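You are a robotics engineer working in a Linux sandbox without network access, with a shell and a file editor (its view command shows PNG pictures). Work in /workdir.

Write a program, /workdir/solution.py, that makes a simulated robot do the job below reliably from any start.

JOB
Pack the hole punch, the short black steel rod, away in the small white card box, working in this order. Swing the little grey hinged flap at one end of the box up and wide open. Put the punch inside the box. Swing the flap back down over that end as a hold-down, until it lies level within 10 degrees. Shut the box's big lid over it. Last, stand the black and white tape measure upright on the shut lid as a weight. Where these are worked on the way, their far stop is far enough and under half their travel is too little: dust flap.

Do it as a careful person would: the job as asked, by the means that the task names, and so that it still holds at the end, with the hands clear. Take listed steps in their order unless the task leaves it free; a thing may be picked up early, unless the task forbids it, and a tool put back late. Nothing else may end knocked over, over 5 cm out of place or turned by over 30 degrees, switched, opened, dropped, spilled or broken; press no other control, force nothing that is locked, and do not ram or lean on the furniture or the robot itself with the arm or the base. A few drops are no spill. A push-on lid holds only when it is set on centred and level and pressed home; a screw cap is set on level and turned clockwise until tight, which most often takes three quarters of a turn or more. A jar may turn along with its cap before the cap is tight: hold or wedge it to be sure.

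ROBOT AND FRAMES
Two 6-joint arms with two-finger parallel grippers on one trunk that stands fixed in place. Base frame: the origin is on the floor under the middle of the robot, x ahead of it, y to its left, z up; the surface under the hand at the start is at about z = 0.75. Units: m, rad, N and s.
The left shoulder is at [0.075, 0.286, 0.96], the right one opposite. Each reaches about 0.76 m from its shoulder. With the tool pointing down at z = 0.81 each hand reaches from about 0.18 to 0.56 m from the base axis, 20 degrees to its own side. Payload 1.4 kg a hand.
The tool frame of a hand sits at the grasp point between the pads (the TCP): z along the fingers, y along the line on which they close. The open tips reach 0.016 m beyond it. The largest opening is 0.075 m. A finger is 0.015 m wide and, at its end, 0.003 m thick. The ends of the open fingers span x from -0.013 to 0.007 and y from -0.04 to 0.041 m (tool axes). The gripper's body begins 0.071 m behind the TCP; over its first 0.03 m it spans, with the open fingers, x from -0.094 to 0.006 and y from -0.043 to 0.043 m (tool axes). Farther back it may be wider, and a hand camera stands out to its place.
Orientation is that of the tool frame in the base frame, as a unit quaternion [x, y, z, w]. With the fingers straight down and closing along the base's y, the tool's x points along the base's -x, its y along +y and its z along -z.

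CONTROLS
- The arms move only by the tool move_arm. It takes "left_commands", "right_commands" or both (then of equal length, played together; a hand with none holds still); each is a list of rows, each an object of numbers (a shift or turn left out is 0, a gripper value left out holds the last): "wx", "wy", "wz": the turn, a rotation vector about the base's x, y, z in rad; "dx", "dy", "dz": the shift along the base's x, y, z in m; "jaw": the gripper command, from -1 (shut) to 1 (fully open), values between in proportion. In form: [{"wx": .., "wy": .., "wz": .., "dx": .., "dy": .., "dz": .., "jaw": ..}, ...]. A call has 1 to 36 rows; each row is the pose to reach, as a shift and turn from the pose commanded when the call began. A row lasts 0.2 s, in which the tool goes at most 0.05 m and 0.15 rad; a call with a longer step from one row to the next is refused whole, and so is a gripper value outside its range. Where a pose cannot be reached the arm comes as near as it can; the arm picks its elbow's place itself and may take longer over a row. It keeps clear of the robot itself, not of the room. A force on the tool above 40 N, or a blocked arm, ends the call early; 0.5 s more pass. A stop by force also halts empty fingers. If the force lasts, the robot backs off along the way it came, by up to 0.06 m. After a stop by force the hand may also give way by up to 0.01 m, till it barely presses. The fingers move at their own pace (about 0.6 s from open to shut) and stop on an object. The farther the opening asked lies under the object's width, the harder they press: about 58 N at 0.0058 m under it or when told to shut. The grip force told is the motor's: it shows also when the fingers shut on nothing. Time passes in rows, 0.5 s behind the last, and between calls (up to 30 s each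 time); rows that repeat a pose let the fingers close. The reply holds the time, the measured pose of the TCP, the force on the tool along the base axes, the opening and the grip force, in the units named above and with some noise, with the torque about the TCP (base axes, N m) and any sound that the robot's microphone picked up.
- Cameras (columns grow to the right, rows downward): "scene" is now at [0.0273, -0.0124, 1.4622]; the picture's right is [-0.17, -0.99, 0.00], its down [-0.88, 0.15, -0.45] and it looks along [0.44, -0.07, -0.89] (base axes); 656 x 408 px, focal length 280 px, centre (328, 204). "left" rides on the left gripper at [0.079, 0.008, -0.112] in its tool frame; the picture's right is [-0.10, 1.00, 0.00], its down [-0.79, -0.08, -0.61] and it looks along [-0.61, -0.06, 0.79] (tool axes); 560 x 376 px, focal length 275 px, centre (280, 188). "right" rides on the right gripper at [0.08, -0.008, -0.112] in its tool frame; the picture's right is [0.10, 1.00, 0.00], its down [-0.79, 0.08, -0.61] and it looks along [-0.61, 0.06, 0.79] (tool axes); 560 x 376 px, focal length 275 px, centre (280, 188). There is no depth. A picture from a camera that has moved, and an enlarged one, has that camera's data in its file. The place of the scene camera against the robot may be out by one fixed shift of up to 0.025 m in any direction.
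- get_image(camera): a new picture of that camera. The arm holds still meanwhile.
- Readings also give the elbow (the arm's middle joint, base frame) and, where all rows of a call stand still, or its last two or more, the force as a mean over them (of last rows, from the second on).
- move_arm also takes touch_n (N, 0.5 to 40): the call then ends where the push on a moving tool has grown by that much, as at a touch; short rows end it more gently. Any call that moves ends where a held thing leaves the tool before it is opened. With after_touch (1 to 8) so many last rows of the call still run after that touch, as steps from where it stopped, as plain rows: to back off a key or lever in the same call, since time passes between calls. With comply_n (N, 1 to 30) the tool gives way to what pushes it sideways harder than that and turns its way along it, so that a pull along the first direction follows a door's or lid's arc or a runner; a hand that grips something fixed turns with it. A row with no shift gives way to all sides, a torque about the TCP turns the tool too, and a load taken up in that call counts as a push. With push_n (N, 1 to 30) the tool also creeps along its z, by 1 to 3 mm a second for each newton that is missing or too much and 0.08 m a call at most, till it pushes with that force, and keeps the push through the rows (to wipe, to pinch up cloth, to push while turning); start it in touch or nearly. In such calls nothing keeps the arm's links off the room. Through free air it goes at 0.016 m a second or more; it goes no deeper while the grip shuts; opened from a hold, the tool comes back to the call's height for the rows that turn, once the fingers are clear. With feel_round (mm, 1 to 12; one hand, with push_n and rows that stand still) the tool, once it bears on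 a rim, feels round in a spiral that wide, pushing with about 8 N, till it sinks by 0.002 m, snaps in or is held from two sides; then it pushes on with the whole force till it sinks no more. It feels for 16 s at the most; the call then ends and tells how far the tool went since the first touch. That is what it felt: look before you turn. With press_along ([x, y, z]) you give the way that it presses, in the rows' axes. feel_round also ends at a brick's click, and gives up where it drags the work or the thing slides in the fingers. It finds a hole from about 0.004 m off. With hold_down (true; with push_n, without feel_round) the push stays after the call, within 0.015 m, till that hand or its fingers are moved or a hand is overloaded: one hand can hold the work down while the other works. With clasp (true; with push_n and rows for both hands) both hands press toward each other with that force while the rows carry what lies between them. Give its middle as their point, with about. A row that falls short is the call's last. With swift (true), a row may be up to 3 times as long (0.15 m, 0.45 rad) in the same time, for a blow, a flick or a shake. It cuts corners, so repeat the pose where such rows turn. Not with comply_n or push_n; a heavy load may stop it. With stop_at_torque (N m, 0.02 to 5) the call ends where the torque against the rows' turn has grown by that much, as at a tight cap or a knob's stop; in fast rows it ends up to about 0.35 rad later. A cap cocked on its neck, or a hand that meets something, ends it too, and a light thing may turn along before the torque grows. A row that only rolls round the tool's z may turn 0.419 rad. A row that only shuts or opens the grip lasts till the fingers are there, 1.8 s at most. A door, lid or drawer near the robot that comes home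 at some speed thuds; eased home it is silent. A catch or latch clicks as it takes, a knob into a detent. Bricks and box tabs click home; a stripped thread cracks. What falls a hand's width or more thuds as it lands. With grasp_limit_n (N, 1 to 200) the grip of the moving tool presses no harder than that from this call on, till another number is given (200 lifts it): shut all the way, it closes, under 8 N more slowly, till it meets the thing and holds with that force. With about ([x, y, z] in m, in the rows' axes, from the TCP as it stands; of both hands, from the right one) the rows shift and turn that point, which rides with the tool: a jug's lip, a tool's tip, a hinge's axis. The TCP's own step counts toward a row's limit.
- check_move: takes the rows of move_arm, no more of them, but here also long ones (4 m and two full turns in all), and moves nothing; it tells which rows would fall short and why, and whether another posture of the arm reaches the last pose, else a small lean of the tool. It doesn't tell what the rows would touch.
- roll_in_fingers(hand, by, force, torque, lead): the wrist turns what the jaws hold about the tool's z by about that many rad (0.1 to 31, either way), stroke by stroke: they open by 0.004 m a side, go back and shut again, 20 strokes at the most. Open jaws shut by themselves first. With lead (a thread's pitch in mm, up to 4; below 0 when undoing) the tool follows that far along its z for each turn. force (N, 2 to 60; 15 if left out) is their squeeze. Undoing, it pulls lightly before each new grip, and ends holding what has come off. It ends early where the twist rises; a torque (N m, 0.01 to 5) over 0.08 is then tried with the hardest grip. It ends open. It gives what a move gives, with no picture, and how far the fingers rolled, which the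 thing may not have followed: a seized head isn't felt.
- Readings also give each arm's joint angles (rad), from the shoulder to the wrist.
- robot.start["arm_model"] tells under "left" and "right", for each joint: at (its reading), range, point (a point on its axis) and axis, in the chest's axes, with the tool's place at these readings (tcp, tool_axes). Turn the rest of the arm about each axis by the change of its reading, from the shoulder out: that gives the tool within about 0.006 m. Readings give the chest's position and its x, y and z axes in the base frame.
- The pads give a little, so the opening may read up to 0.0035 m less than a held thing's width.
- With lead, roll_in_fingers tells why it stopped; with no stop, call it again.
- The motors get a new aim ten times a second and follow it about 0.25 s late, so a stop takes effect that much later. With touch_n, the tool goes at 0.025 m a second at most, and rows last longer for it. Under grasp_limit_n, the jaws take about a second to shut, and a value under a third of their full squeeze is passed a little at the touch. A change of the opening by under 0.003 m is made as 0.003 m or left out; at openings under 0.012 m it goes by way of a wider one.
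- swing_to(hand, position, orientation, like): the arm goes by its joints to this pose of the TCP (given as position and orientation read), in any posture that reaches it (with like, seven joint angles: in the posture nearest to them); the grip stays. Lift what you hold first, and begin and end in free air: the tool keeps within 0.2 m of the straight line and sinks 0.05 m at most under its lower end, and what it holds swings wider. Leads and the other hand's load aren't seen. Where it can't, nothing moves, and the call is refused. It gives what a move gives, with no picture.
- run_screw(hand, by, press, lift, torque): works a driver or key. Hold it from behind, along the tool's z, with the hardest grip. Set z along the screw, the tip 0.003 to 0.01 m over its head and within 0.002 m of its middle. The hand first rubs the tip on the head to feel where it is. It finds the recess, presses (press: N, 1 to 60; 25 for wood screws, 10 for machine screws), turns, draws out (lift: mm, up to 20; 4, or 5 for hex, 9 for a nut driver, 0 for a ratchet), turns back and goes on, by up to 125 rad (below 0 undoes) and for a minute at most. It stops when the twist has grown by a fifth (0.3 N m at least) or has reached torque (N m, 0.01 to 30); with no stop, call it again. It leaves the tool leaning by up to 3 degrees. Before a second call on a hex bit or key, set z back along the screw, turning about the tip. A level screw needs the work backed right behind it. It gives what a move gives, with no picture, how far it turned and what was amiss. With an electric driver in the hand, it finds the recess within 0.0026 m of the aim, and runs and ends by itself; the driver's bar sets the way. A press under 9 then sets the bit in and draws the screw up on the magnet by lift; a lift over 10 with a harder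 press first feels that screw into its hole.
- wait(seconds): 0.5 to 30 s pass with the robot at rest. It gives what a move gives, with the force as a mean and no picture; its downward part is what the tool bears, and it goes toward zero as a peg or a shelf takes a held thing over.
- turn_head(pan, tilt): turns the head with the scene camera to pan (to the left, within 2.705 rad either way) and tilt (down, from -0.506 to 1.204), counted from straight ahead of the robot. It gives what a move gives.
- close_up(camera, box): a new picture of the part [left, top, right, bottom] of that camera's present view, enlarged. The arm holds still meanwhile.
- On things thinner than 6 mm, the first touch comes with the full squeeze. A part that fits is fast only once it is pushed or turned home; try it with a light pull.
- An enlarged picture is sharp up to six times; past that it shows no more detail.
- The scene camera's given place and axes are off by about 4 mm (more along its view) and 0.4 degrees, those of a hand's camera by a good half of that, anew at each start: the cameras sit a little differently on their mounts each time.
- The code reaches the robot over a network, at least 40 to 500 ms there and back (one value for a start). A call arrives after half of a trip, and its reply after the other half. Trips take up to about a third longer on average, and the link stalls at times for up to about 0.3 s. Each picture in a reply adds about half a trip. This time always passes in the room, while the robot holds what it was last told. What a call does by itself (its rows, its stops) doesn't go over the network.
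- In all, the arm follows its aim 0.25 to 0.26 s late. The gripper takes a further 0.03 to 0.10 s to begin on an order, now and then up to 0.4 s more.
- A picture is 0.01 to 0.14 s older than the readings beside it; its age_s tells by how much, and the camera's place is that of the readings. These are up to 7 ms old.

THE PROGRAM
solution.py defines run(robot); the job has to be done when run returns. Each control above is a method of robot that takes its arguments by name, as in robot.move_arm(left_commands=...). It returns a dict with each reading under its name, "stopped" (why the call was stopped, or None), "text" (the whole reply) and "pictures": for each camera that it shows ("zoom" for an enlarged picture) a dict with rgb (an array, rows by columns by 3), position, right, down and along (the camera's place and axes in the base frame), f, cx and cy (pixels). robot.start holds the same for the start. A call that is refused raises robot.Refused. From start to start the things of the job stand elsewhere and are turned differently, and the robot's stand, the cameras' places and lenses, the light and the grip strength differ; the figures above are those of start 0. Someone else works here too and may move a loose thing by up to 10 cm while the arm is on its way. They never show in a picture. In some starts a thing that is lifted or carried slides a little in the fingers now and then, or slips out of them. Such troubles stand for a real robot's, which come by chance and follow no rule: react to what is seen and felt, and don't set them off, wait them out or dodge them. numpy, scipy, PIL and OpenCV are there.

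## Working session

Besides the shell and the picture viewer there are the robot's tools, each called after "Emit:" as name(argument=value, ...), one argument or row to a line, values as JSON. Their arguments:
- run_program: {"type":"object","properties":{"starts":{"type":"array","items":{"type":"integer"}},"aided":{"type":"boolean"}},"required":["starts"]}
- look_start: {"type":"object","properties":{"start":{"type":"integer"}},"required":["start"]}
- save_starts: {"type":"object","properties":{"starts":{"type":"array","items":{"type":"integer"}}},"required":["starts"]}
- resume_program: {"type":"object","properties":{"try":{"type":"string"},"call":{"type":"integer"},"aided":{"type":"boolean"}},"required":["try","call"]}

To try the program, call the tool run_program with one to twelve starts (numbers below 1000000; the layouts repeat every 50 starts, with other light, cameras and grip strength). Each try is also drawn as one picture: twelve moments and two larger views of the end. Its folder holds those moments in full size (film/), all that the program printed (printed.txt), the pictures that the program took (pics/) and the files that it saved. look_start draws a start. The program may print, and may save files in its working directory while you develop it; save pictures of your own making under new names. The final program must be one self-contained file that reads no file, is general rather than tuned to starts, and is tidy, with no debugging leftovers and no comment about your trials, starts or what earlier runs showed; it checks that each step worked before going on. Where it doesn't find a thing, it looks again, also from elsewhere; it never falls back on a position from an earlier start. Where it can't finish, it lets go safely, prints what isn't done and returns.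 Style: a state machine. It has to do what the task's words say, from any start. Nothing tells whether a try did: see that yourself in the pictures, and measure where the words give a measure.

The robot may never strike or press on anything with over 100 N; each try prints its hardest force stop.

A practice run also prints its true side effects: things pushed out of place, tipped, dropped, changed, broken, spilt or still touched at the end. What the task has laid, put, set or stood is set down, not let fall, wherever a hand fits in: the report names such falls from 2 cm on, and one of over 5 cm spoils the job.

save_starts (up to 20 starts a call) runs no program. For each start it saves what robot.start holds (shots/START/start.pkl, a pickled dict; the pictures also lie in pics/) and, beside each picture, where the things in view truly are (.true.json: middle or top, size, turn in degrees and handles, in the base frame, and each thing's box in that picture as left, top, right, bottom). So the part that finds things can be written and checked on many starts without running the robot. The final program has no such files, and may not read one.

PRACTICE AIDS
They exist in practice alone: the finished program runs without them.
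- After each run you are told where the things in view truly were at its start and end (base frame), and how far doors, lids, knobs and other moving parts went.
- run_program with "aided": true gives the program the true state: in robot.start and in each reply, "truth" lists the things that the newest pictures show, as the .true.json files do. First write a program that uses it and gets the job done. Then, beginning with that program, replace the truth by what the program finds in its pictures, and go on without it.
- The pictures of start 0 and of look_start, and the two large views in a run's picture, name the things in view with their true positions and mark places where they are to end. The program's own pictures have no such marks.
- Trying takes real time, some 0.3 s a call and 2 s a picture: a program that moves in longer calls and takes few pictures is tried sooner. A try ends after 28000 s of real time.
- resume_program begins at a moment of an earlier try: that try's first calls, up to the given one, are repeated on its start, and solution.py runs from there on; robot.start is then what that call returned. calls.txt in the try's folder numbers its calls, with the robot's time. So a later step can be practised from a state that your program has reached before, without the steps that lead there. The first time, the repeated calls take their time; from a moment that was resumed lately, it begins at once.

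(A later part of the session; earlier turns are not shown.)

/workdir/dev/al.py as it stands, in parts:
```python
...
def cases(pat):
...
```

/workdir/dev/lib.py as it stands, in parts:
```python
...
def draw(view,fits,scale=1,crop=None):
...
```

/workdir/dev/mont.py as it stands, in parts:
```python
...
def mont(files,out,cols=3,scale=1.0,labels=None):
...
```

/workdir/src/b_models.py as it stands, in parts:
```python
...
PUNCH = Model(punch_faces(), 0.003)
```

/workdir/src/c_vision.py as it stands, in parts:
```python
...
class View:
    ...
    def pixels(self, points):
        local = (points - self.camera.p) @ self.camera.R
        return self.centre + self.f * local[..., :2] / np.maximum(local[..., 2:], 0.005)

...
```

```bash
cd /workdir && cat src/f_scene.py src/g_ways.py
```

```text
# ------------------------------------------------------------------ what is on the table

HEAD_ANGLES = ((0.0, 1.05), (0.5, 1.0), (-0.5, 1.0))
LID_GUESSES = (110, 0, 30, 60, 88, 132)
TAPE_POINTS = surface_points(tape_faces())


def level(pose, height):
    return upright(pose.yaw, (*pose.p[:2], height))


def is_dark_on_plain_ground(fit):
    """Tells the punch from a streak of warm colour at the edge of something else."""
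    pixels, inward = fit.view.outline(fit.model.contour(fit.view.eye(fit.pose)).beside(STEEL), fit.pose)
    step = inward * fit.view.f / fit.view.depth(fit.pose.p)
    inside, outside = sample(fit.view.grey, np.array([pixels + 0.003 * step, pixels - 0.008 * step])) + 10
    dim, bright = np.percentile(outside, (20, 70))
    return np.median(inside) < 1.25 * np.median(outside) and bright < 1.5 * dim


def hinge_angle(view, box, models, tones, rest):
    """Of box models by the angle of one part, the angle borne out best by the edges that the rest doesn't explain."""
    eye = view.eye(box)
    explained = cKDTree(view.pixels(box(rest.contour(eye).points)))
    apart = 0.003 * view.f / view.depth(box.p)
    evidence = {}
    for angle, model in models.items():
        contour = model.contour(eye).beside(*tones)
        contour = contour[explained.query(view.pixels(box(contour.points)))[0] > apart]
        evidence[angle] = sum((view.support(contour, box, reach) - 0.45).sum() for reach in (0.5, 1.5))
    if FLAP in tones: print('  angle', sorted(((round(e), a) for a, e in evidence.items()), reverse=True)[:5])
    return max(evidence, key=evidence.get)


def with_lid_fitted(fit):
    """A fit of the box made anew with the lid at the angle that the picture shows, and that angle."""
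    models = {angle: box_model(None, angle) for angle in range(0, 151, 2)}
    lid = hinge_angle(fit.view, fit.pose, models, (WHITE, LIP), box_model(None, None))
    return refine(fit.view, models[lid], fit.pose, STEADY), lid


class Scene:
    """Where the things were last seen, and the angles of the box's flap and lid in degrees."""

    def __init__(self, head, arms):
        self.head, self.arms = head, arms
        self.box = self.flap = self.lid = self.punch = self.tape = None

    @property
    def box_model(self):
        return box_model(self.flap, self.lid)

    def tape_points(self):
        return self.tape(TAPE_POINTS) if self.tape else np.zeros((0, 3))

    def obstacles(self, with_flap=True):
        return np.vstack([self.box(box_points(self.flap if with_flap else None, self.lid)), self.tape_points()])

    def overviews(self, thorough):
        """Pictures of the table: from the head, then from the head turned aside, then from the hands."""
        for angles in HEAD_ANGLES if thorough else HEAD_ANGLES[:1]:
            yield self.head.look(*angles)
        if thorough and not any(arm.holding for arm in self.arms):
            for arm, heading in product(self.arms, (0, -25, 25)):
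                place = arm.linkage.base + turn(Z, heading) @ (0.33, 0, 0)
                arm.travel(Pose(pointing(heading, 15), (*place[:2], SAFE_Z + 0.05)), 0.0)
                view = arm.look()
                arm.park()
                yield view

    def examine(self, models, place, yaws, view=None):
        """Fits of some models near a place, the best first, in a new close-up unless a view is given."""
        size = models[0].radius
        view = view or self.head.close_up(place + models[0].centre[2] * Z, max(size + 0.03, 0.09))
        slack = (0.04, 0.04, 0.004 if self.box else 0.02, 0.3, 0.3, 20)
        fits = distinct(refine(view, model, pose, slack)
                        for model, pose in search_level(view, models, place, (0.03, 0.03), yaws, size / 45, 8))
        print('  examine', fits[0].pose.p.round(3), round(fits[0].pose.yaw), round(fits[0].score, 2), keep=(fits[0], None, None))
        return fits

    def sightings(self, models, last, height, yaws, thorough=True):
        """Close fits of a thing: where it was, and then wherever an overview shows something like it."""
        if last:
            yield self.examine(models, np.r_[last.p[:2], height], yaws)
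        for view in self.overviews(thorough):
            likely = search_level(view, models, np.array([0.44, 0, height]), (0.27, 0.58), yaws, 0.0025, 10)
            fits = (refine(view, model, pose, ON_TABLE, reaches=(3, 2, 2)) for model, pose in likely)
            for fit in distinct(fits, (0.03, np.inf))[:4]:
                yield self.examine(models, fit.pose.p, yaws, None if view is self.head.overview else view)

    def find_box(self):
        yaws = self.box.yaw + np.arange(-48, 49, 8) if self.box else range(0, 360, 8)
        for fits in self.sightings([box_model(None, lid) for lid in LID_GUESSES], self.box, TABLE_Z, yaws):
            fit, lid = max((with_lid_fitted(fit) for fit in fits[:3]), key=lambda pair: pair[0].evidence)
            if fit.score > 0.65:
                break
        else:
            raise Setback("the box is not to be seen")
        if not self.box:
            self.head.height_error = fit.pose.p[2] - TABLE_Z
        self.box, self.flap, self.lid = level(fit.pose, TABLE_Z), None, lid
        if lid > 70:
            view = self.head.close_up(self.box((HALF_LENGTH - 0.025, 0, RIM)), 0.07)
            pose = refine(view, self.box_model, self.box, STEADY, reaches=(14, 10, 7, 4, 3, 2)).pose
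            models = {angle: box_model(angle, lid) for angle in range(-5, 131, 3)}
            self.flap = hinge_angle(view, pose, models, (FLAP,), self.box_model)
        print('  BOX', self.box.p.round(3), round(self.box.yaw, 1), 'flap', self.flap, 'lid', self.lid, round(fit.score, 2), round(fit.pose.p[2], 4))

    def find_punch(self):
        height = TABLE_Z + PUNCH_RADIUS
        for fit, *_ in self.sightings([PUNCH], self.punch, height, range(0, 360, 10)):
            if fit.score > 0.65 and is_dark_on_plain_ground(fit):
                self.punch = level(fit.pose, height)
                return
        raise Setback("the punch is not to be seen")

    def find_tape(self, thorough=True):
        fits = self.sightings([TAPE], self.tape, TABLE_Z, range(0, 360, 12), thorough)
        self.tape = next((level(fit.pose, TABLE_Z) for fit, *_ in fits if fit.score > 0.7), None)

    def tape_stands_on_lid(self):
        fit = self.examine([TAPE_ON_LID], self.box(RIM * Z), range(0, 360, 12))[0]
        place = self.box.inverse() @ fit.pose
        both = Model(moved(tape_faces(), place) + box_faces(None, 0), 0.004)
        support = fit.view.support(both.contour(fit.view.eye(self.box)).beside(CASE), self.box, 2.5)
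        print('  onlid', support.mean().round(2), place.p.round(3))
        return support.mean() > 0.7 and (np.abs(place.p[:2]) < (0.045, 0.025)).all()


# ------------------------------------------------------------------ ways to do each step

# A path of tool poses, the first of them hovering clear of the work; the fingers' gap; how little it is liked.
Way = namedtuple("Way", "path gap cost load", defaults=[()])
Choice = namedtuple("Choice", "merit arm way")
PUNCH_LEANS, TAPE_LEANS = (20, 30, 12, 40), (10, 0, 20, -10, 30, -20, 40)


def rank(arms, ways, obstacles, wanted=0.012):
    """The arm and way with the most room: from the joints' ends, from the obstacles and from the table."""
    best = Choice(-np.inf, None, None)
    for way in sorted(ways, key=lambda way: way.cost):
        leeways = [min(arm.linkage.leeway(pose) for pose in way.path) for arm in arms]
        merit = min(max(leeways) / 0.16, 1)
        if merit - way.cost * abs(merit) > best.merit:
            bulk = Bulk(way.gap, *way.load)
            body = bulk.corners[bulk.corners[:, 2] < 0]
            room = min(min(bulk.clearance(pose, obstacles, wanted), pose(body)[:, 2].min() - TABLE_Z - 0.005)
                       for pose in way.path)
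            merit = min(merit, room / wanted)
            merit -= way.cost * abs(merit)
            if merit > best.merit:
                best = Choice(merit, arms[np.argmax(leeways)], way)
    return best


def feasible(choice):
    if choice.merit <= 0:
        raise Setback("no hand has a clear way to the work")
    return choice.arm, choice.way


def hooking_ways(box):
    """One finger of the open hand dips into the box, goes under the flap's edge and rises."""
    track = [(0.015, RIM + 0.022), (0.022, RIM + 0.005), (0.036, RIM - 0.022), (0.053, RIM - 0.022),
             (0.056, RIM + 0.045)]
    holds = [(80, 40, -40), (95, 30, -40), (65, 50, -40), (65, 40, -40), (110, 30, -40), (50, 60, -35),
             (95, 40, -35), (125, 30, -45)]
    for (k, hold), y in product(enumerate(holds), (0.01, 0, -0.01)):
        path = [box @ fingertips(pointing(*hold), (x, y, z), WIDEST / 2 + 0.0015) for x, z in track]
        yield Way(path, WIDEST, 0.04 * k + 3 * (0.01 - y))


def turning_ways(box, start, ends):
    """The fingers go either side of the raised flap and turn with it about its hinge, to one of some angles."""
    for (k, end), lean, y in product(enumerate(ends), (40, 48, 32, 56), (0.008, -0.004)):
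        track = [(start, 0.052), (start, 0.013)] + [(angle, 0.013) for angle in np.linspace(start, end, 7)[1:]]
        path = [box @ flap_frame(angle) @ fingertips(pointing(90, lean, -90), (-out, y, 0))
                for angle, out in track + [(end - 4 * np.sign(end - start), 0.052)]]
        yield Way(path, 0.03, 0.25 * k + abs(lean - 42) / 100 + 3 * (0.008 - y))


def flap_sweeping_ways(box, start):
    """The shut fingers come behind the flap and sweep it round until it lies on its stop."""
    track = [(start, 0.056, 0.02), (start, 0.024, 0.016)]
    track += [(angle, 0.023, 0.004) for angle in np.linspace(start, -18, 10)]
    places = [flap_frame(angle)((-out, 0.005, off)) for angle, out, off in track]
    if start < 80:
        places[0] = places[1] + 0.025 * Z
    for heading, lean, sway in product((90, 70, 110), (40, 30, 50), (30, 15, 0, -15)):
        path = [box @ fingertips(pointing(heading, lean, sway), place) for place in places + [places[-1] + 0.05 * Z]]
        best_sway = 30 if start > 100 else 0
        yield Way(path, 0.0, abs(heading - 90) / 200 + abs(lean - 40) / 200 + abs(sway - best_sway) / 80)


def lid_sweeping_ways(box, start):
    """The shut fingers come down behind the lid and sweep it round until it lies on the rim."""
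    track = [(start, 0.078, 0.028)] + [(angle, 0.075, 0) for angle in np.linspace(start, -3, 10)]
    places = [lid_frame(angle)((0, -out, off)) for angle, out, off in track]
    places = [places[0] + 0.05 * Z, *places, places[-1] + 0.05 * Z]
    for heading, ahead, sway in product(range(30, 151, 30), (15, 0, 25, 35, 45), (0, 15, -15, 30, -30)):
        R = turn(X, ahead) @ turn(Y, sway) @ pointing(heading)
        yield Way([box @ fingertips(R, place) for place in places], 0.0,
                  abs(heading - 90) / 500 + abs(ahead - 12) / 100 + abs(sway) / 200)


def punch_taking_ways(punch, lean):
    """The fingers come down either side of the punch's middle, to the surface that it lies on."""
    for heading, sway, gap in product((0, 180), (0, 8, -8, 16, -16), (0.04, 0.026)):
        grip = punch @ fingertips(pointing(heading, lean, sway), (-0.003, 0, 0.002 - PUNCH_RADIUS))
        yield Way([grip.shifted(0.025 * Z), grip], gap, abs(sway) / 40 + 10 * (0.04 - gap) + heading / 9000)


def punch_laying_ways(box, lean):
    """The punch goes down about lengthwise in the middle of the box."""
    load = fingertips(pointing(0, lean), -0.003 * Z).inverse()(block((-0.05, 0.05), (-0.007, 0.007), (-0.005, 0.005)))
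    for heading, slant, sway, y in product((180, 0), range(-30, 31, 10), range(-30, 31, 6), (0, 0.012, -0.012)):
        rest = box @ fingertips(pointing(heading + slant, lean, sway), (0.003 if heading else -0.003, y, FLOOR + 0.003))
        yield Way([rest.shifted(up * Z) for up in (RIM + 0.02, RIM - 0.008, 0)], 0.022,
                  abs(slant) / 120 + abs(sway) / 200 + 5 * abs(y) + (0.1 if heading == 0 else 0), [load])


def tape_grip(heading, lean):
    return Pose(pointing(heading, lean), 0.6 * TAPE_HEIGHT * Z)


def tape_taking_ways(tape, lean):
    """The fingers come down over the tape measure's flat sides."""
    for heading, gap, sway in product((0, 180), (WIDEST, 0.06), (0, 8, -8, 16, -16)):
        grip = tape @ tape_grip(heading, lean)
        grip = Pose(turn(tape.R @ X, sway) @ grip.R, grip.p)
        yield Way([grip.shifted(0.06 * Z), grip], gap, abs(sway) / 25 + 10 * (WIDEST - gap))


def tape_standing_ways(box, lean):
    """The tape measure comes down on the middle of the shut lid, turned any way."""
    for heading in range(0, 360, 15):
        rest = (box @ tape_grip(heading, lean)).shifted((RIM + 0.001) * Z)
        yield Way([rest.shifted(0.025 * Z), rest], WIDEST, abs(wrap(box.yaw + heading)) / 1000)
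```

```bash
cd /workdir && cat src/h_job.py; cat dev/build.sh; ls src dev; cat dev/sm.py
```

```text
# ------------------------------------------------------------------ the job

class State(Enum):
    START = auto()
    CHECK = auto()
    RAISE_FLAP = auto()
    OPEN_FLAP = auto()
    TAKE_PUNCH = auto()
    LAY_PUNCH = auto()
    CLOSE_FLAP = auto()
    SHUT_LID = auto()
    TAKE_TAPE = auto()
    STAND_TAPE = auto()
    RECOVER = auto()
    GIVE_UP = auto()
    END = auto()


class Job:
    """The state machine.  Each state has a method of its name, which gives the next state."""

    def __init__(self, robot):
        link = Link(robot)
        self.arms = [Arm(link, "left", Pose(pointing(50, 10), (0.19, 0.48, 1.02))),
                     Arm(link, "right", Pose(pointing(-10, 10), (0.21, -0.35, 1.03)))]
        self.scene = Scene(Head(link), self.arms)
        self.tries = Counter()
        self.punch_inside = self.tape_set_down = False
        self.carrier = self.lean = self.taken_from = None

    def run(self):
        state = State.START
        while state is not State.END:
            self.tries[state] += 1
            if self.tries[state] > (40 if state in (State.CHECK, State.RECOVER) else 3):
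                state = State.GIVE_UP
            print(' STATE', state.name)
            try:
                state = getattr(self, state.name.lower())()
            except Setback as setback:
                print(f"{state.name}: {setback}")
                state = State.RECOVER

    def start(self):
        for arm in self.arms:
            arm.park()
        self.scene.find_box()
        self.scene.find_tape(thorough=False)
        return self.next_step()

    def check(self):
        for arm in self.arms:
            arm.park()
        self.scene.find_box()
        return self.next_step()

    def next_step(self):
        scene = self.scene
        if not self.punch_inside:
            if scene.flap < 40:
                return State.RAISE_FLAP
            return State.OPEN_FLAP if scene.flap < 118 else State.TAKE_PUNCH
        if scene.flap is not None and scene.flap > 5:
            return State.CLOSE_FLAP
        if scene.lid > 2:
            return State.SHUT_LID
        return State.END if self.tape_set_down and scene.tape_stands_on_lid() else State.TAKE_TAPE

    def reach(self, choice, model, pose, distance):
        """Bring the chosen hand, by way of a look from some distance, to the beginning of its way."""
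        arm, way = feasible(choice)
        print('  way', arm.side, round(choice.merit, 2), round(way.cost, 2))
        hover, middle = way.path[0], pose.p + min(model.centre[2], 0.035) * Z
        outlook = Pose(hover.R, middle - hover.R @ (0.04 - 0.35 * distance, 0, distance))
        arm.travel(arm.within_reach(outlook, middle), way.gap)
        arm.close_in(model, pose, hover)
        return arm, way.path

    def reach_box(self, ways, obstacles):
        return self.reach(rank(self.arms, ways, obstacles, 0.008), self.scene.box_model, self.scene.box, 0.14)

    def raise_flap(self):
        arm, path = self.reach_box(hooking_ways(self.scene.box), self.scene.obstacles(with_flap=False))
        arm.follow(path[1:], CREEP)
        return State.CHECK

    def open_flap(self):
        scene = self.scene
        arm, path = self.reach_box(turning_ways(scene.box, scene.flap, (130, 112, 95)), scene.obstacles(with_flap=False))
        arm.follow(path[1:2], CREEP)
        arm.set_gap(0.004)
        arm.follow(path[2:-1], 0.05)
        arm.set_gap(0.02)
        arm.follow(path[-1:])
        return State.CHECK

    def take(self, model, pose, leans, taking_ways, placing_ways, obstacles, distance):
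        options = [(rank([arm], taking_ways(pose, lean), obstacles),
                    rank([arm], placing_ways(self.scene.box, lean), obstacles), lean)
                   for lean, arm in product(leans, self.arms)]
        taking, _, self.lean = max(options, key=lambda option: round(min(option[0].merit, option[1].merit), 1))
        self.carrier, self.taken_from = self.reach(taking, model, pose, distance)
        return self.carrier, self.taken_from

    def take_punch(self):
        scene = self.scene
        scene.find_punch()
        arm, (hover, grip) = self.take(PUNCH, scene.punch, PUNCH_LEANS, punch_taking_ways, punch_laying_ways,
                                       scene.obstacles(), 0.09)
        arm.lower(grip)
        arm.set_gap(0.0)
        if not 0.005 < arm.gap < 0.018:
            raise Setback("the fingers did not close on the punch")
        arm.load = (grip.inverse() @ scene.punch)(PUNCH.corners)
        arm.follow([hover])
        return State.LAY_PUNCH

    def lay_punch(self):
        scene = self.scene
        arm, way = feasible(rank([self.carrier], punch_laying_ways(scene.box, self.lean), scene.obstacles()))
        hover, _, rest = way.path
        outlook = arm.within_reach(Pose(hover.R @ turn(Y, self.lean - 5), hover.p + 0.035 * Z))
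        arm.travel(outlook, obstacles=scene.obstacles())
        arm.close_in(scene.box_model, scene.box, hover)
        arm.lower(rest)
        arm.load = None
        arm.set_gap(way.gap)
        arm.follow([hover, outlook])
        view = arm.look()
        floor = scene.box(block(np.arange(-0.062, 0.063, 0.002), np.arange(-0.038, 0.039, 0.002), (FLOOR,)))
        pixels = view.pixels(floor)
        grey = sample(view.grey, pixels[view.counts(pixels)][None])[0]
        dark = (grey < 0.5 * np.median(grey)).sum() * 0.002 ** 2
        print('  dark', dark, len(grey) / len(floor))
        self.punch_inside = dark > 0.0002
        return State.CHECK

    def close_flap(self):
        scene = self.scene
        arm, path = self.reach_box(flap_sweeping_ways(scene.box, scene.flap), scene.obstacles(with_flap=False))
        arm.follow(path[1:-1], CREEP)
        arm.follow(path[-1:])
        return State.CHECK

    def shut_lid(self):
        scene = self.scene
        arm, path = self.reach_box(lid_sweeping_ways(scene.box, scene.lid), scene.tape_points())
        arm.follow(path[1:-1], 0.04)
        arm.follow(path[-1:])
        return State.CHECK

    def take_tape(self):
        scene = self.scene
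        scene.find_tape()
        if not scene.tape:
            raise Setback("the tape measure is not to be seen")
        arm, (hover, grip) = self.take(TAPE, scene.tape, TAPE_LEANS, tape_taking_ways, tape_standing_ways,
                                       scene.box(box_points(None, 0)), 0.12)
        arm.follow([grip])
        arm.settle(grip)
        arm.set_gap(0.0)
        if not 0.025 < arm.gap < 0.044:
            raise Setback("the fingers did not close on the tape measure")
        arm.load = (grip.inverse() @ scene.tape)(TAPE.corners)
        arm.follow([grip.shifted(0.03 * Z)])
        arm.settle(grip.shifted(0.03 * Z), 0.008)
        return State.STAND_TAPE

    def stand_tape(self):
        scene = self.scene
        obstacles = scene.box(box_points(None, 0))
        arm, way = feasible(rank([self.carrier], tape_standing_ways(scene.box, self.lean), obstacles))
        hover, rest = way.path
        arm.travel(hover.shifted(0.015 * Z), obstacles=obstacles)
        arm.close_in(scene.box_model, scene.box, hover)
        arm.lower(rest)
        arm.load, self.tape_set_down = None, True
        arm.set_gap(way.gap)
        arm.follow([rest.shifted(0.05 * Z)])
        return State.CHECK

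    def recover(self):
        arm = self.carrier
        if arm and arm.holding:
            arm.travel(self.taken_from[0].shifted(0.02 * Z), obstacles=self.scene.box(box_points(self.scene.flap, self.scene.lid)))
            self.scene.find_box()
            return State.STAND_TAPE if self.punch_inside else State.LAY_PUNCH
        for arm in self.arms:
            arm.load = None
            if arm.aim.p[2] < SAFE_Z:
                arm.set_gap(arm.gap + 0.015)
        return State.CHECK

    def give_up(self):
        print("not done")
        return State.END


def run(robot):
    Job(robot).run()
#!/bin/bash
cd /workdir; cat src/[a-y]_*.py "$@" dev/wrap.py > solution.py; python3 -m py_compile solution.py
dev:
a.png
al.py
b.png
base0.py
build.sh
c.png
col.py
exp1.py
exp2.py
fv.py
grip.py
lib.py
lv.py
m1.png
m2.png
meas.py
meas2.py
mont.py
s.txt
sm.py
stack.py
t1.py
t2.py
t3.py
t4.py
t5.py
t6.py
t7.py
t8.py
tab.py
tl.py
wrap.py

src:
a_geom.py
b_models.py
c_vision.py
d_arm.py
e_motion.py
f_scene.py
g_ways.py
h_job.py
# compact summary of runs: states, box estimates vs truth, aligns
from lib import *
import re
for d in sorted(glob.glob(f'/workdir/runs/{sys.argv[1]}*'),key=os.path.getmtime):
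    run=os.path.basename(d); L=load(run); notes=open(d+'/notes.txt').read().splitlines(); out=[run+' '+notes[-1]]
    for t in notes[:-1]:
        i=int(t[1:t.index(']')]); w=t.split()[1:]; T=tr(L[i][2])
        if w[0]=='STATE':
            if w[1] not in('CHECK','START'): out.append(f'\n {i} {w[1]}')
        elif w[0]=='way': out.append(f'{w[1][0]}{w[2]}')
        elif w[0]=='align':
            a=[np.array(x.split(),float) for x in re.findall(r'\[([^\]]*)\]',t)[1:]]
            out.append(f'({np.linalg.norm(a[0]):.0f}mm {np.linalg.norm(a[1]):.0f}d {w[-2][1:]})')
        elif w[0]=='BOX':
            k=w.index('flap'); s=f'f{w[k+1]} l{w[k+3]} s{w[k+4][1:]}'
            if T: s+=f" [{T.get('dust flap',{}).get('now')} {T.get('box lid',{}).get('now')} {np.round(np.array(T['small box']['centre'][:2])*1000).astype(int).tolist()} {T['small box']['yaw']:.0f}]".replace(', ',',')
            out.append(s)
        elif w[0]=='lower':
            if out[-1].startswith('low'): out.pop()
            out.append(f'low{w[2]}/{w[4]}N')
        elif w[0] in('examine','angle'): pass
        else: out.append(' '.join(w)[:110])
    print(' '.join(out))
```

```bash
cd /workdir && cat dev/wrap.py dev/lib.py dev/tl.py dev/fv.py dev/stack.py dev/al.py dev/t7.py; ls runs | tail -15; ls runs/011_* -d | head -1 | xargs ls
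```

```text
import pickle as _pickle, time as _time
_run = run
class _Proxy:
    def __init__(s, r):
        s._r = r; s.start = r.start; s.Refused = r.Refused; s.L = [('start', {}, r.start)]
    def __getattr__(s, n):
        def f(**kw):
            r = getattr(s._r, n)(**kw); s.L.append((n, kw, r)); return r
        return f
_notes = []; _kept = []
_print = print
def run(robot):
    global print
    p = _Proxy(robot)
    def print(*a, keep=None, **k):
        _notes.append(f'[{len(p.L)-1}] ' + ' '.join(map(str, a)).replace('np.float64', '').replace('np.float32', ''))
        if keep:
            fit, exp, doubt = keep; v = fit.view; c = fit.model.contour(v.eye(fit.pose))
            _kept.append(dict(i=len(p.L)-1, note=_notes[-1], cam=(v.camera.R, v.camera.p), usable=np.packbits(v.usable), pose=(fit.pose.R, fit.pose.p), exp=exp and (exp.R, exp.p), doubt=doubt and tuple(doubt), px=v.pixels(fit.pose(c.points)), kinds=c.kinds, score=fit.score))
        if not str(a[0]).startswith(' '): _print(_notes[-1][:150])
    t0 = _time.time()
    try: _run(p)
    finally:
        _notes.append(f'real {_time.time()-t0:.0f} cpu {_time.process_time():.0f}')
        _pickle.dump(p.L, open('log.pkl', 'wb')); _pickle.dump(_kept, open('fits.pkl', 'wb')); open('notes.txt', 'w').write('\n'.join(_notes) + '\n')
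import glob,sys,pickle,json,time,os
os.environ.setdefault('OMP_NUM_THREADS','1');os.environ.setdefault('OPENBLAS_NUM_THREADS','1')
sys.path.insert(0,'/workdir/dev')
for f in sorted(glob.glob('/workdir/src/[a-y]_*.py')): exec(compile(open(f).read(),f,'exec'))
from mont import mont
np.set_printoptions(suppress=True,linewidth=200,precision=4)
def load(run): return pickle.load(open(f'/workdir/runs/{run}/log.pkl','rb'))
def tr(r): return {t['name']:t for t in r.get('truth',[])}
def tbox(T):
    t=T['small box']; return upright(t['yaw'],t['centre'][:2]+[0.75])
def ttape(T):
    t=T['tape measure']; return upright(t['yaw'],t['centre'][:2]+[t['foot_top_z'][0]])
def draw(view,fits,scale=1,crop=None):
    im=cv2.resize(np.ascontiguousarray(view.rgb[...,::-1]).astype(np.uint8),None,fx=scale,fy=scale,interpolation=cv2.INTER_CUBIC)
    m=cv2.resize(view.usable,None,fx=scale,fy=scale)==0; im[m]=im[m]*0.7+np.array([50,0,0])
    allp=[]
    for model,pose in fits:
        c=model.contour(view.eye(pose)); px,n=view.outline(c,pose); allp.append(px)
        for p,k in zip(px,c.kinds):
            cv2.circle(im,tuple(np.round(((np.clip(p,-999,2000)+.5)*scale-.5)*4).astype(int).tolist()),4,[(0,0,255),(0,255,0),(255,0,255),(255,128,0),(0,200,255)][k],-1,cv2.LINE_AA,2)
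    if crop:
        a=np.vstack(allp); c=(a.min(0)+a.max(0))/2*scale
        im=cv2.getRectSubPix(im,(crop,crop),tuple(map(float,c)))
    return im
from lib import *
run=sys.argv[1]; L=load(run); lo,hi=(int(sys.argv[2]),int(sys.argv[3])) if len(sys.argv)>2 else (0,9999)
notes=open(f'/workdir/runs/{run}/notes.txt').read().splitlines()
cmd={h:np.array(L[0][2][h+'_position']) for h in('left','right')}; last={}
for i,(n,kw,r) in enumerate(L):
    T=tr(r); s=''
    for k,f in (('small box',lambda t:(t['centre'],t.get('yaw'),t.get('tilt'))),('dust flap',lambda t:t['now']),('box lid',lambda t:t['now']),('hole punch',lambda t:(t['centre'],t.get('yaw'),t.get('tilt'))),('tape measure',lambda t:(t['centre'],t.get('yaw'),t.get('tilt')))):
        if k in T and last.get(k)!=f(T[k]): last[k]=f(T[k]); s+=f' {k.split()[-1]}={last[k]}'.replace(', ',',')
    o=f'{i} {n} {kw.get("camera","")}'
    if n=='move_arm':
        h='left' if 'left_commands' in kw else 'right'; row=kw[h+'_commands'][-1]; cmd[h]=cmd[h]+[row['dx'],row['dy'],row['dz']]
        p=np.array(r[h+'_position'])
        ex={k:v for k,v in r.items() if k not in L[0][2] and 'allow a turn' not in k and 'mean force' not in k and k!='truth'}
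        o=f"{i} {h[0]} t{r['clock']} n{len(kw[h+'_commands'])} {p.round(3).tolist()} e{((p-cmd[h])*1000).round().astype(int).tolist()} F{np.round(r[h+'_force']).astype(int).tolist()} g{r[h+'_finger_gap']*1000:.1f}/{r[h+'_grip_force']:.0f} {r['stopped'] or ''} {ex or ''}".replace(', ',',')
        if r['stopped'] or any('out of reach' in k for k in r): cmd[h]=p
    if lo<=i<=hi:
        if n=='move_arm' or s: print(o+s)
        for t in notes:
            if t.startswith(f'[{i}]'): print('  ',t)
# fits montage: RUN out cols scale [idx...]
from lib import *
run,out,cols,scale=sys.argv[1:5]; idx=[int(a) for a in sys.argv[5:]]
L=load(run); K=pickle.load(open(f'/workdir/runs/{run}/fits.pkl','rb')); ims=[];lab=[]
for k in K:
    if idx and k['i'] not in idx: continue
    j=k['i']
    while not L[j][2].get('pictures'): j-=1
    im=np.ascontiguousarray(list(L[j][2]['pictures'].values())[0]['rgb'][...,::-1])
    for p,kd in zip(k['px'],k['kinds']): cv2.circle(im,tuple(np.round(np.clip(p,-999,2000)*4).astype(int).tolist()),5,[(0,0,255),(0,255,0),(255,0,255),(255,128,0),(0,200,255)][kd],-1,cv2.LINE_AA,2)
    ims.append(im); lab.append(f"{k['i']} {k['score']:.2f}")
mont(ims,out,int(cols),float(scale),lab)
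import cv2,sys; sys.path.insert(0,'/workdir/dev')
from mont import mont
mont([cv2.imread(f'/workdir/dev/{x}.png') for x in sys.argv[1]],'/workdir/dev/m1.png',1,1,['']*9)
# offline re-run of hand-camera aligns
from lib import *
def cases(pat):
    for d in sorted(glob.glob(f'/workdir/runs/{pat}*')):
        run=os.path.basename(d); L=load(run); K=pickle.load(open(d+'/fits.pkl','rb')); notes=open(d+'/notes.txt').read().splitlines()[:-1]
        for k in K:
            if not k['doubt']: continue
            for t in notes:
                if t==k['note']: break
                w=t.split()[1:]
                if w[0]=='STATE': state=w[1]
                if w[0]=='BOX': j=w.index('flap'); fl=eval(w[j+1]),int(w[j+3])
            m={'TAKE_PUNCH':PUNCH,'TAKE_TAPE':TAPE}.get(state) or box_model(*fl)
            v=View.of(list(L[k['i']][2]['pictures'].values())[0]); v.camera=Pose(*k['cam']); v.usable=np.unpackbits(k['usable'])[:v.grey.size].reshape(v.grey.shape)
            yield run,k['i'],state,v,m,Pose(*k['exp']),k['doubt'][0]>0.03,Pose(*k['pose'])
if __name__=='__main__':
    rng=np.random.default_rng(0); ims=[];lab=[]; n=0; tt=0
    for run,i,state,v,m,exp,first,old in cases(sys.argv[1]):
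        if m in(PUNCH,TAPE) or not first: continue
        t0=time.time(); f=search_near(v,m,exp,FIRST_SIGHT); tt+=time.time()-t0; n+=1
        best=f
        for _ in range(25):
            c=best.pose(m.centre); S=from_rotvec(rng.normal(size=3)*0.03); p=Pose(S@best.pose.R,c+S@(best.pose.p-c)+rng.normal(size=3)*0.004)
            g=refine(v,m,p,FIRST_SIGHT.slack,exp,(16,12,9,6,4,3,2,2))
            if g.evidence>best.evidence: best=g
        d=np.linalg.norm(best.pose((0.04,0,0.06))-f.pose((0.04,0,0.06)))
        if d>0.002 or len(sys.argv)>2: print(run,i,state,round(f.score,2),round(best.score,2),round(f.evidence),round(best.evidence),round(d*1000,1),np.degrees(to_rotvec(best.pose.R@exp.R.T)).round(1))
        if d>0.002 or best.score<0.75: ims+=[draw(v,[(m,f.pose)]),draw(v,[(m,best.pose)])]; lab+=[f'{run[9:]} {i}','best']
    print(n,tt/n)
    if ims: mont(ims[:16],'dev/m1.png',4,0.85,lab[:16])
from lib import *
from tab import truth
class A:
    def __init__(s,st,side): s.linkage=Linkage(st['arm_model'][side],st['chest position']); s.side=side
TP=surface_points(tape_faces())
for s in range(38):
    st=pickle.load(open(f'shots/{s}/start.pkl','rb')); T=truth(s); arms=[A(st,'left'),A(st,'right')]
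    box=tbox(T); tape=ttape(T) if 'tape measure' in T else None; tp=tape(TP) if tape else np.zeros((0,3))
    punch=upright(T['hole punch']['yaw']+90,T['hole punch']['centre'])
    ob=lambda f,l: np.vstack([box(box_points(f,l)),tp])
    t0=time.time(); f=lambda c:f'{c.arm.side[0]}{c.merit:5.2f}/{c.way.cost:.2f}'
    o=[rank(arms,hooking_ways(box),ob(None,110)),rank(arms,turning_ways(box,62,(135,115,95)),ob(None,110),0.008),rank(arms,flap_sweeping_ways(box,130),ob(None,110),0.008),rank(arms,lid_sweeping_ways(box,110),tp)]
    def pair(tk,ly,leans,o1,o2):
        best=None
        for l in leans:
            for a in arms:
                p=rank([a],tk(l),o1); 
                if p.merit<=0: continue
                q=rank([a],ly(l),o2); m=min(p.merit,q.merit)
                if best is None or m>best[0]+0.05: best=(m,l,p,q)
        return f'{best[1]} {f(best[2])} {f(best[3])}' if best else 'NONE'
    print(s,box.p[:2],round(box.yaw),*map(f,o),'|',pair(lambda l:punch_taking_ways(punch,l),lambda l:punch_laying_ways(box,l),PUNCH_LEANS,ob(130,110),ob(130,110)),'|',
      tape and pair(lambda l:tape_taking_ways(tape,l),lambda l:tape_standing_ways(box,l),TAPE_LEANS,box(box_points(None,0)),box(box_points(None,0))),round(time.time()-t0,1))
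010_start0
010_start14
010_start33
011_start1
011_start10
011_start11
011_start12
011_start13
011_start2
011_start33
011_start5
011_start6
011_start7
011_start8
011_start9
calls.txt
film
film.png
fits.pkl
log.pkl
notes.txt
pics
printed.txt
solution.py
```

```bash
cd /workdir && python3 dev/tl.py 011_start10 36 66 | cut -c1-220; python3 dev/fv.py 011_start10 dev/a.png 3 1 41 43 45 ; grep -n "align" runs/011_start13/notes.txt | sed -n 1,12p
```

```text
   [36]   examine [ 0.387 -0.079  0.751] -76 0.87
   [37]   angle [(33, 130), (0, 73), (0, 70), (0, 67), (-5, 34)]
   [37]   BOX [ 0.387 -0.079  0.75 ] -75.8 flap 130 lid 110 0.87 0.7503
   [37]  STATE TAKE_PUNCH
   [39]   examine [ 0.338 -0.276  0.757] 93 0.92
   [39]   way right 1.0 0.0
40 r t82.6 n19 [0.34,-0.3,0.848] e[1,-2,5] F[0,0,2] g40.1/0  
   [41]   align right [-13.9  30.9 -22.1] [-1.8 -0.1 -1.3] 0.96 1.0
42 r t85.1 n4 [0.324,-0.25,0.774] e[1,0,3] F[2,-1,2] g40.1/0  
   [43]   align right [  4.3 -14.2   1.9] [ 0.1  0.  -0.3] 0.94 1.0
44 r t87.0 n2 [0.325,-0.264,0.775] e[-2,1,1] F[-2,1,-1] g40.1/0  
   [45]   align right [0.2 2.3 0.4] [-0.  -0.  -0.1] 0.92 1.0
46 r t88.7 n1 [0.325,-0.263,0.775] e[-2,-1,1] F[-2,-2,0] g40.1/0  
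47 r t90.0 n3 [0.329,-0.263,0.766] e[1,-1,5] F[-1,-1,8] g40.1/0  
   [47]   lower 12 16.7 4.7 7.7
48 r t90.9 n1 [0.329,-0.263,0.766] e[1,-1,9] F[-4,-1,12] g40.1/0  
   [48]   lower 8 16.6 8.6 11.9
49 r t91.8 n1 [0.329,-0.263,0.765] e[1,-1,12] F[-4,-1,15] g40.1/0  
   [49]   lower 4 16.4 12.4 15.1
50 r t92.7 n1 [0.329,-0.263,0.765] e[2,-1,16] F[-5,-1,20] g40.3/1  
   [50]   lower 0 16.2 16.2 19.6
51 r t93.8 n2 [0.329,-0.263,0.766] e[1,-1,1] F[3,0,0] g40.1/0  
52 r t95.6 n4 [0.328,-0.263,0.766] e[0,-1,1] F[3,-1,0] g9.9/57   punch=([0.33,-0.278,0.756],0.0,88)
53 r t96.5 n1 [0.325,-0.263,0.771] e[-3,-1,-3] F[2,-1,-3] g9.9/57   punch=([0.327,-0.278,0.761],0.0,88)
   [53]  STATE LAY_PUNCH
54 r t100.0 n13 [0.377,-0.066,0.87] e[-1,0,0] F[-1,-1,-2] g9.7/57   punch=([0.382,-0.077,0.863],-9.0,78)
55 get_image right punch=([0.382,-0.078,0.863],-9.0,78)
   [55]   align right [ -7.9 -24.1  12. ] [1.8 4.4 0.8] 0.88 0.55
56 r t102.2 n3 [0.379,-0.095,0.844] e[-1,-1,-4] F[4,2,0] g9.7/57   punch=([0.382,-0.106,0.831],25.0,94)
   [57]   align right [-1.4  5.5  2.2] [ 0.   1.2 -0.3] 0.93 0.55
58 r t104.1 n1 [0.38,-0.091,0.85] e[0,-3,0] F[-5,-3,-1] g9.7/57   punch=([0.384,-0.102,0.837],26.0,95)
   [59]   align right [-0.8  0.4 -0.3] [-0.1  0.2  0.2] 0.94 0.56
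60 r t106.0 n1 [0.38,-0.09,0.85] e[0,-2,1] F[-3,-2,-1] g9.7/57  
61 r t109.0 n12 [0.382,-0.088,0.784] e[2,0,5] F[0,-1,1] g9.7/57   box=([0.381,-0.08,0.781],-76.0,0) punch=([0.386,-0.099,0.779],-29.0,68)
   [61]   lower 12 16.9 4.9 1.3
62 r t109.9 n1 [0.382,-0.088,0.779] e[2,0,4] F[2,0,2] g9.7/56   punch=([0.386,-0.099,0.774],-29.0,68)
   [62]   lower 8 12.3 4.3 1.5
63 r t110.8 n1 [0.382,-0.088,0.779] e[2,0,8] F[2,0,4] g9.7/56   punch=([0.386,-0.098,0.774],-29.0,68)
   [63]   lower 4 11.9 7.9 3.6
64 r t111.7 n1 [0.382,-0.088,0.779] e[3,0,12] F[-2,-2,6] g9.7/58   lid=110.1
   [64]   lower 0 11.6 11.6 6.0
65 r t112.6 n1 [0.383,-0.088,0.777] e[3,0,14] F[-1,-2,7] g9.7/57   punch=([0.387,-0.098,0.772],-25.0,70)
   [65]   lower -4 10.1 14.1 6.6
66 r t113.7 n2 [0.383,-0.088,0.778] e[3,0,0] F[1,1,0] g9.7/57  
8:[10]   align left [14.2  6.4 -6.8] [ 4.2 -2.1 -2.5] 0.93 0.82
9:[12]   align left [-1.  -1.1  0.7] [-0.   0.6 -0.5] 0.85 0.58
16:[20]   align right [ 5.2  1.8 -4.9] [ 1.6  1.5 -0.5] 0.85 0.78
17:[22]   align right [ 2.  -1.9  0.4] [ 0.2 -0.4  0.7] 0.89 0.45
27:[41]   align right [  6.6  33.2 -22.1] [-1.5 -0.1 -1.3] 0.95 1.0
28:[43]   align right [ -0.1 -11.3   4.4] [0.2 0.  0.1] 0.93 1.0
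29:[45]   align right [ 0.6 -1.7  0.9] [-0.   0.  -0.3] 0.92 1.0
36:[56]   align right [ -0.2 -14.2  13.9] [3.1 1.8 1.3] 0.91 0.56
37:[58]   align right [-0.2  0.3  2.2] [-0.   1.  -0.1] 0.92 0.5
51:[74]   align right [7.8 6.7 3.5] [1.6 0.4 0.7] 0.79 0.81
52:[76]   align right [ 2.4 -3.9 -2. ] [-0.1 -0.  -0. ] 0.73 0.69
59:[85]   align right [ 7.1  7.1 -0.8] [1.6 1.  0.3] 0.88 0.79
```

View /workdir/dev/a.png

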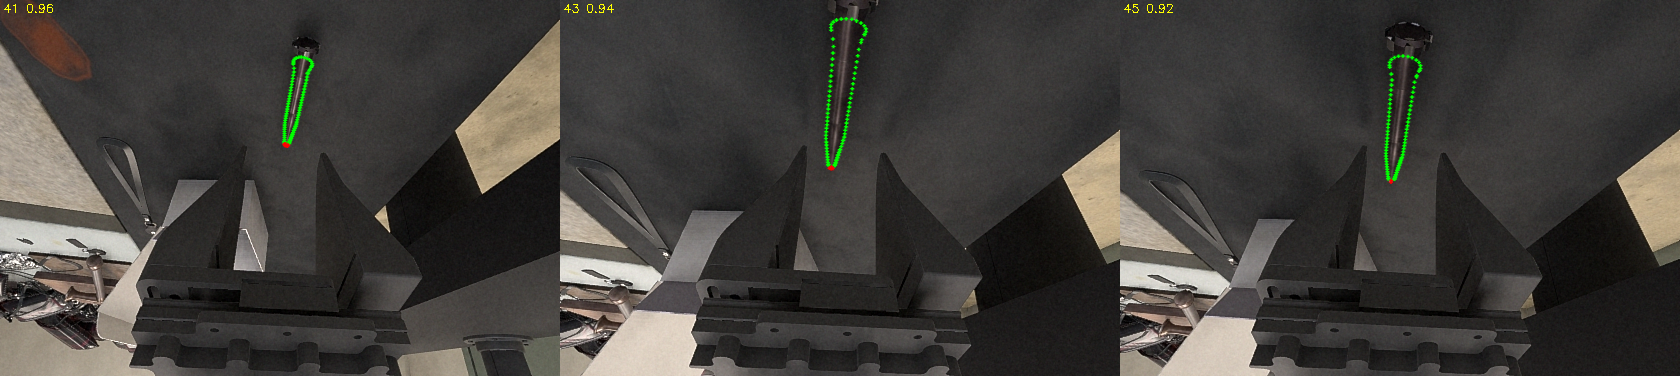

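```bash
cd /workdir && for r in runs/011_*; do echo $r $(awk '/STATE TAKE_PUNCH/{f=1} /STATE LAY_PUNCH/{f=0} f&&/align/{print $4,$5,$6,$7,"|"} f&&/lower/{l=$4} END{print "low",l}' $r/notes.txt | cut -c1-40); done; python3 dev/fv.py 011_start13 dev/b.png 3 1 41 43 45
```

```text
runs/011_start1 [ -0.7 11.3 -10.1] | [1.2 2.9 2.6] [ | low 6.8
runs/011_start10 [-13.9 30.9 -22.1] [-1.8 | [ 4.3 -14.2 1.9] | [0.2 2.3 0.4] [-0. | low 16.2
runs/011_start11 [ 6.8 12. -5.3] | [-0.4 1.7 0.1] [-0. | low 5.5
runs/011_start12 [ 3. 11.8 -7.9] | [3.3 0.3 0.3] [ | low 5.9
runs/011_start13 [ 6.6 33.2 -22.1] | [ -0.1 -11.3 4.4] | [ 0.6 -1.7 0.9] | low 14.7
runs/011_start2 [ -4.2 11.7 -10.3] | [ 3.4 -0.3 0.7] | low 7.6
runs/011_start33 [ 9.7 10.1 -4. | [-3.3 1.4 -0.2] [-0. | low 5.6
runs/011_start5 [ -1.7 1.4 -12. | [0.5 0.5 1.4] [ | low 9.1
runs/011_start6 [13.1 5.2 -6.6] [ | [-1.5 1.7 0.7] [-0. | low 5.3
runs/011_start7 [ 2.6 14.8 3.2] | [-2.4 0. 0.1] [ | low 1.5
runs/011_start8 [-14.2 -14.6 9.1] [-0.3 | [0.1 0.5 0.4] [-0. | [-7.4 -0.8 -7.3] [ | [ 0.4 -0.2 0.2] | low 7.0
runs/011_start9 [-11.2 12. -7.1] [-0.5 | [-0.5 2. 0.8] [-0. | low 5.4
```

```bash
cd /workdir && cat > dev/t9.py <<'E'
from al import *
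ims=[];lab=[]
for run,i,state,v,m,exp,first,old in cases('011'):
    if m is PUNCH and first:
        px=v.pixels(old(m.corners)); c=(px.min(0)+px.max(0))/2
        im=draw(v,[(m,old)],3); raw=cv2.resize(np.ascontiguousarray(v.rgb[...,::-1]),None,fx=3,fy=3,interpolation=cv2.INTER_CUBIC)
        raw=(255*(raw/255.)**0.6).astype(np.uint8)
        ims+=[cv2.getRectSubPix(x,(150,520),tuple(map(float,c*3))) for x in (raw,im)]; lab+=[run[9:],'']
mont(ims,'dev/m1.png',12,1,lab)
E
python3 dev/t9.py
```

```text
(no output)
```

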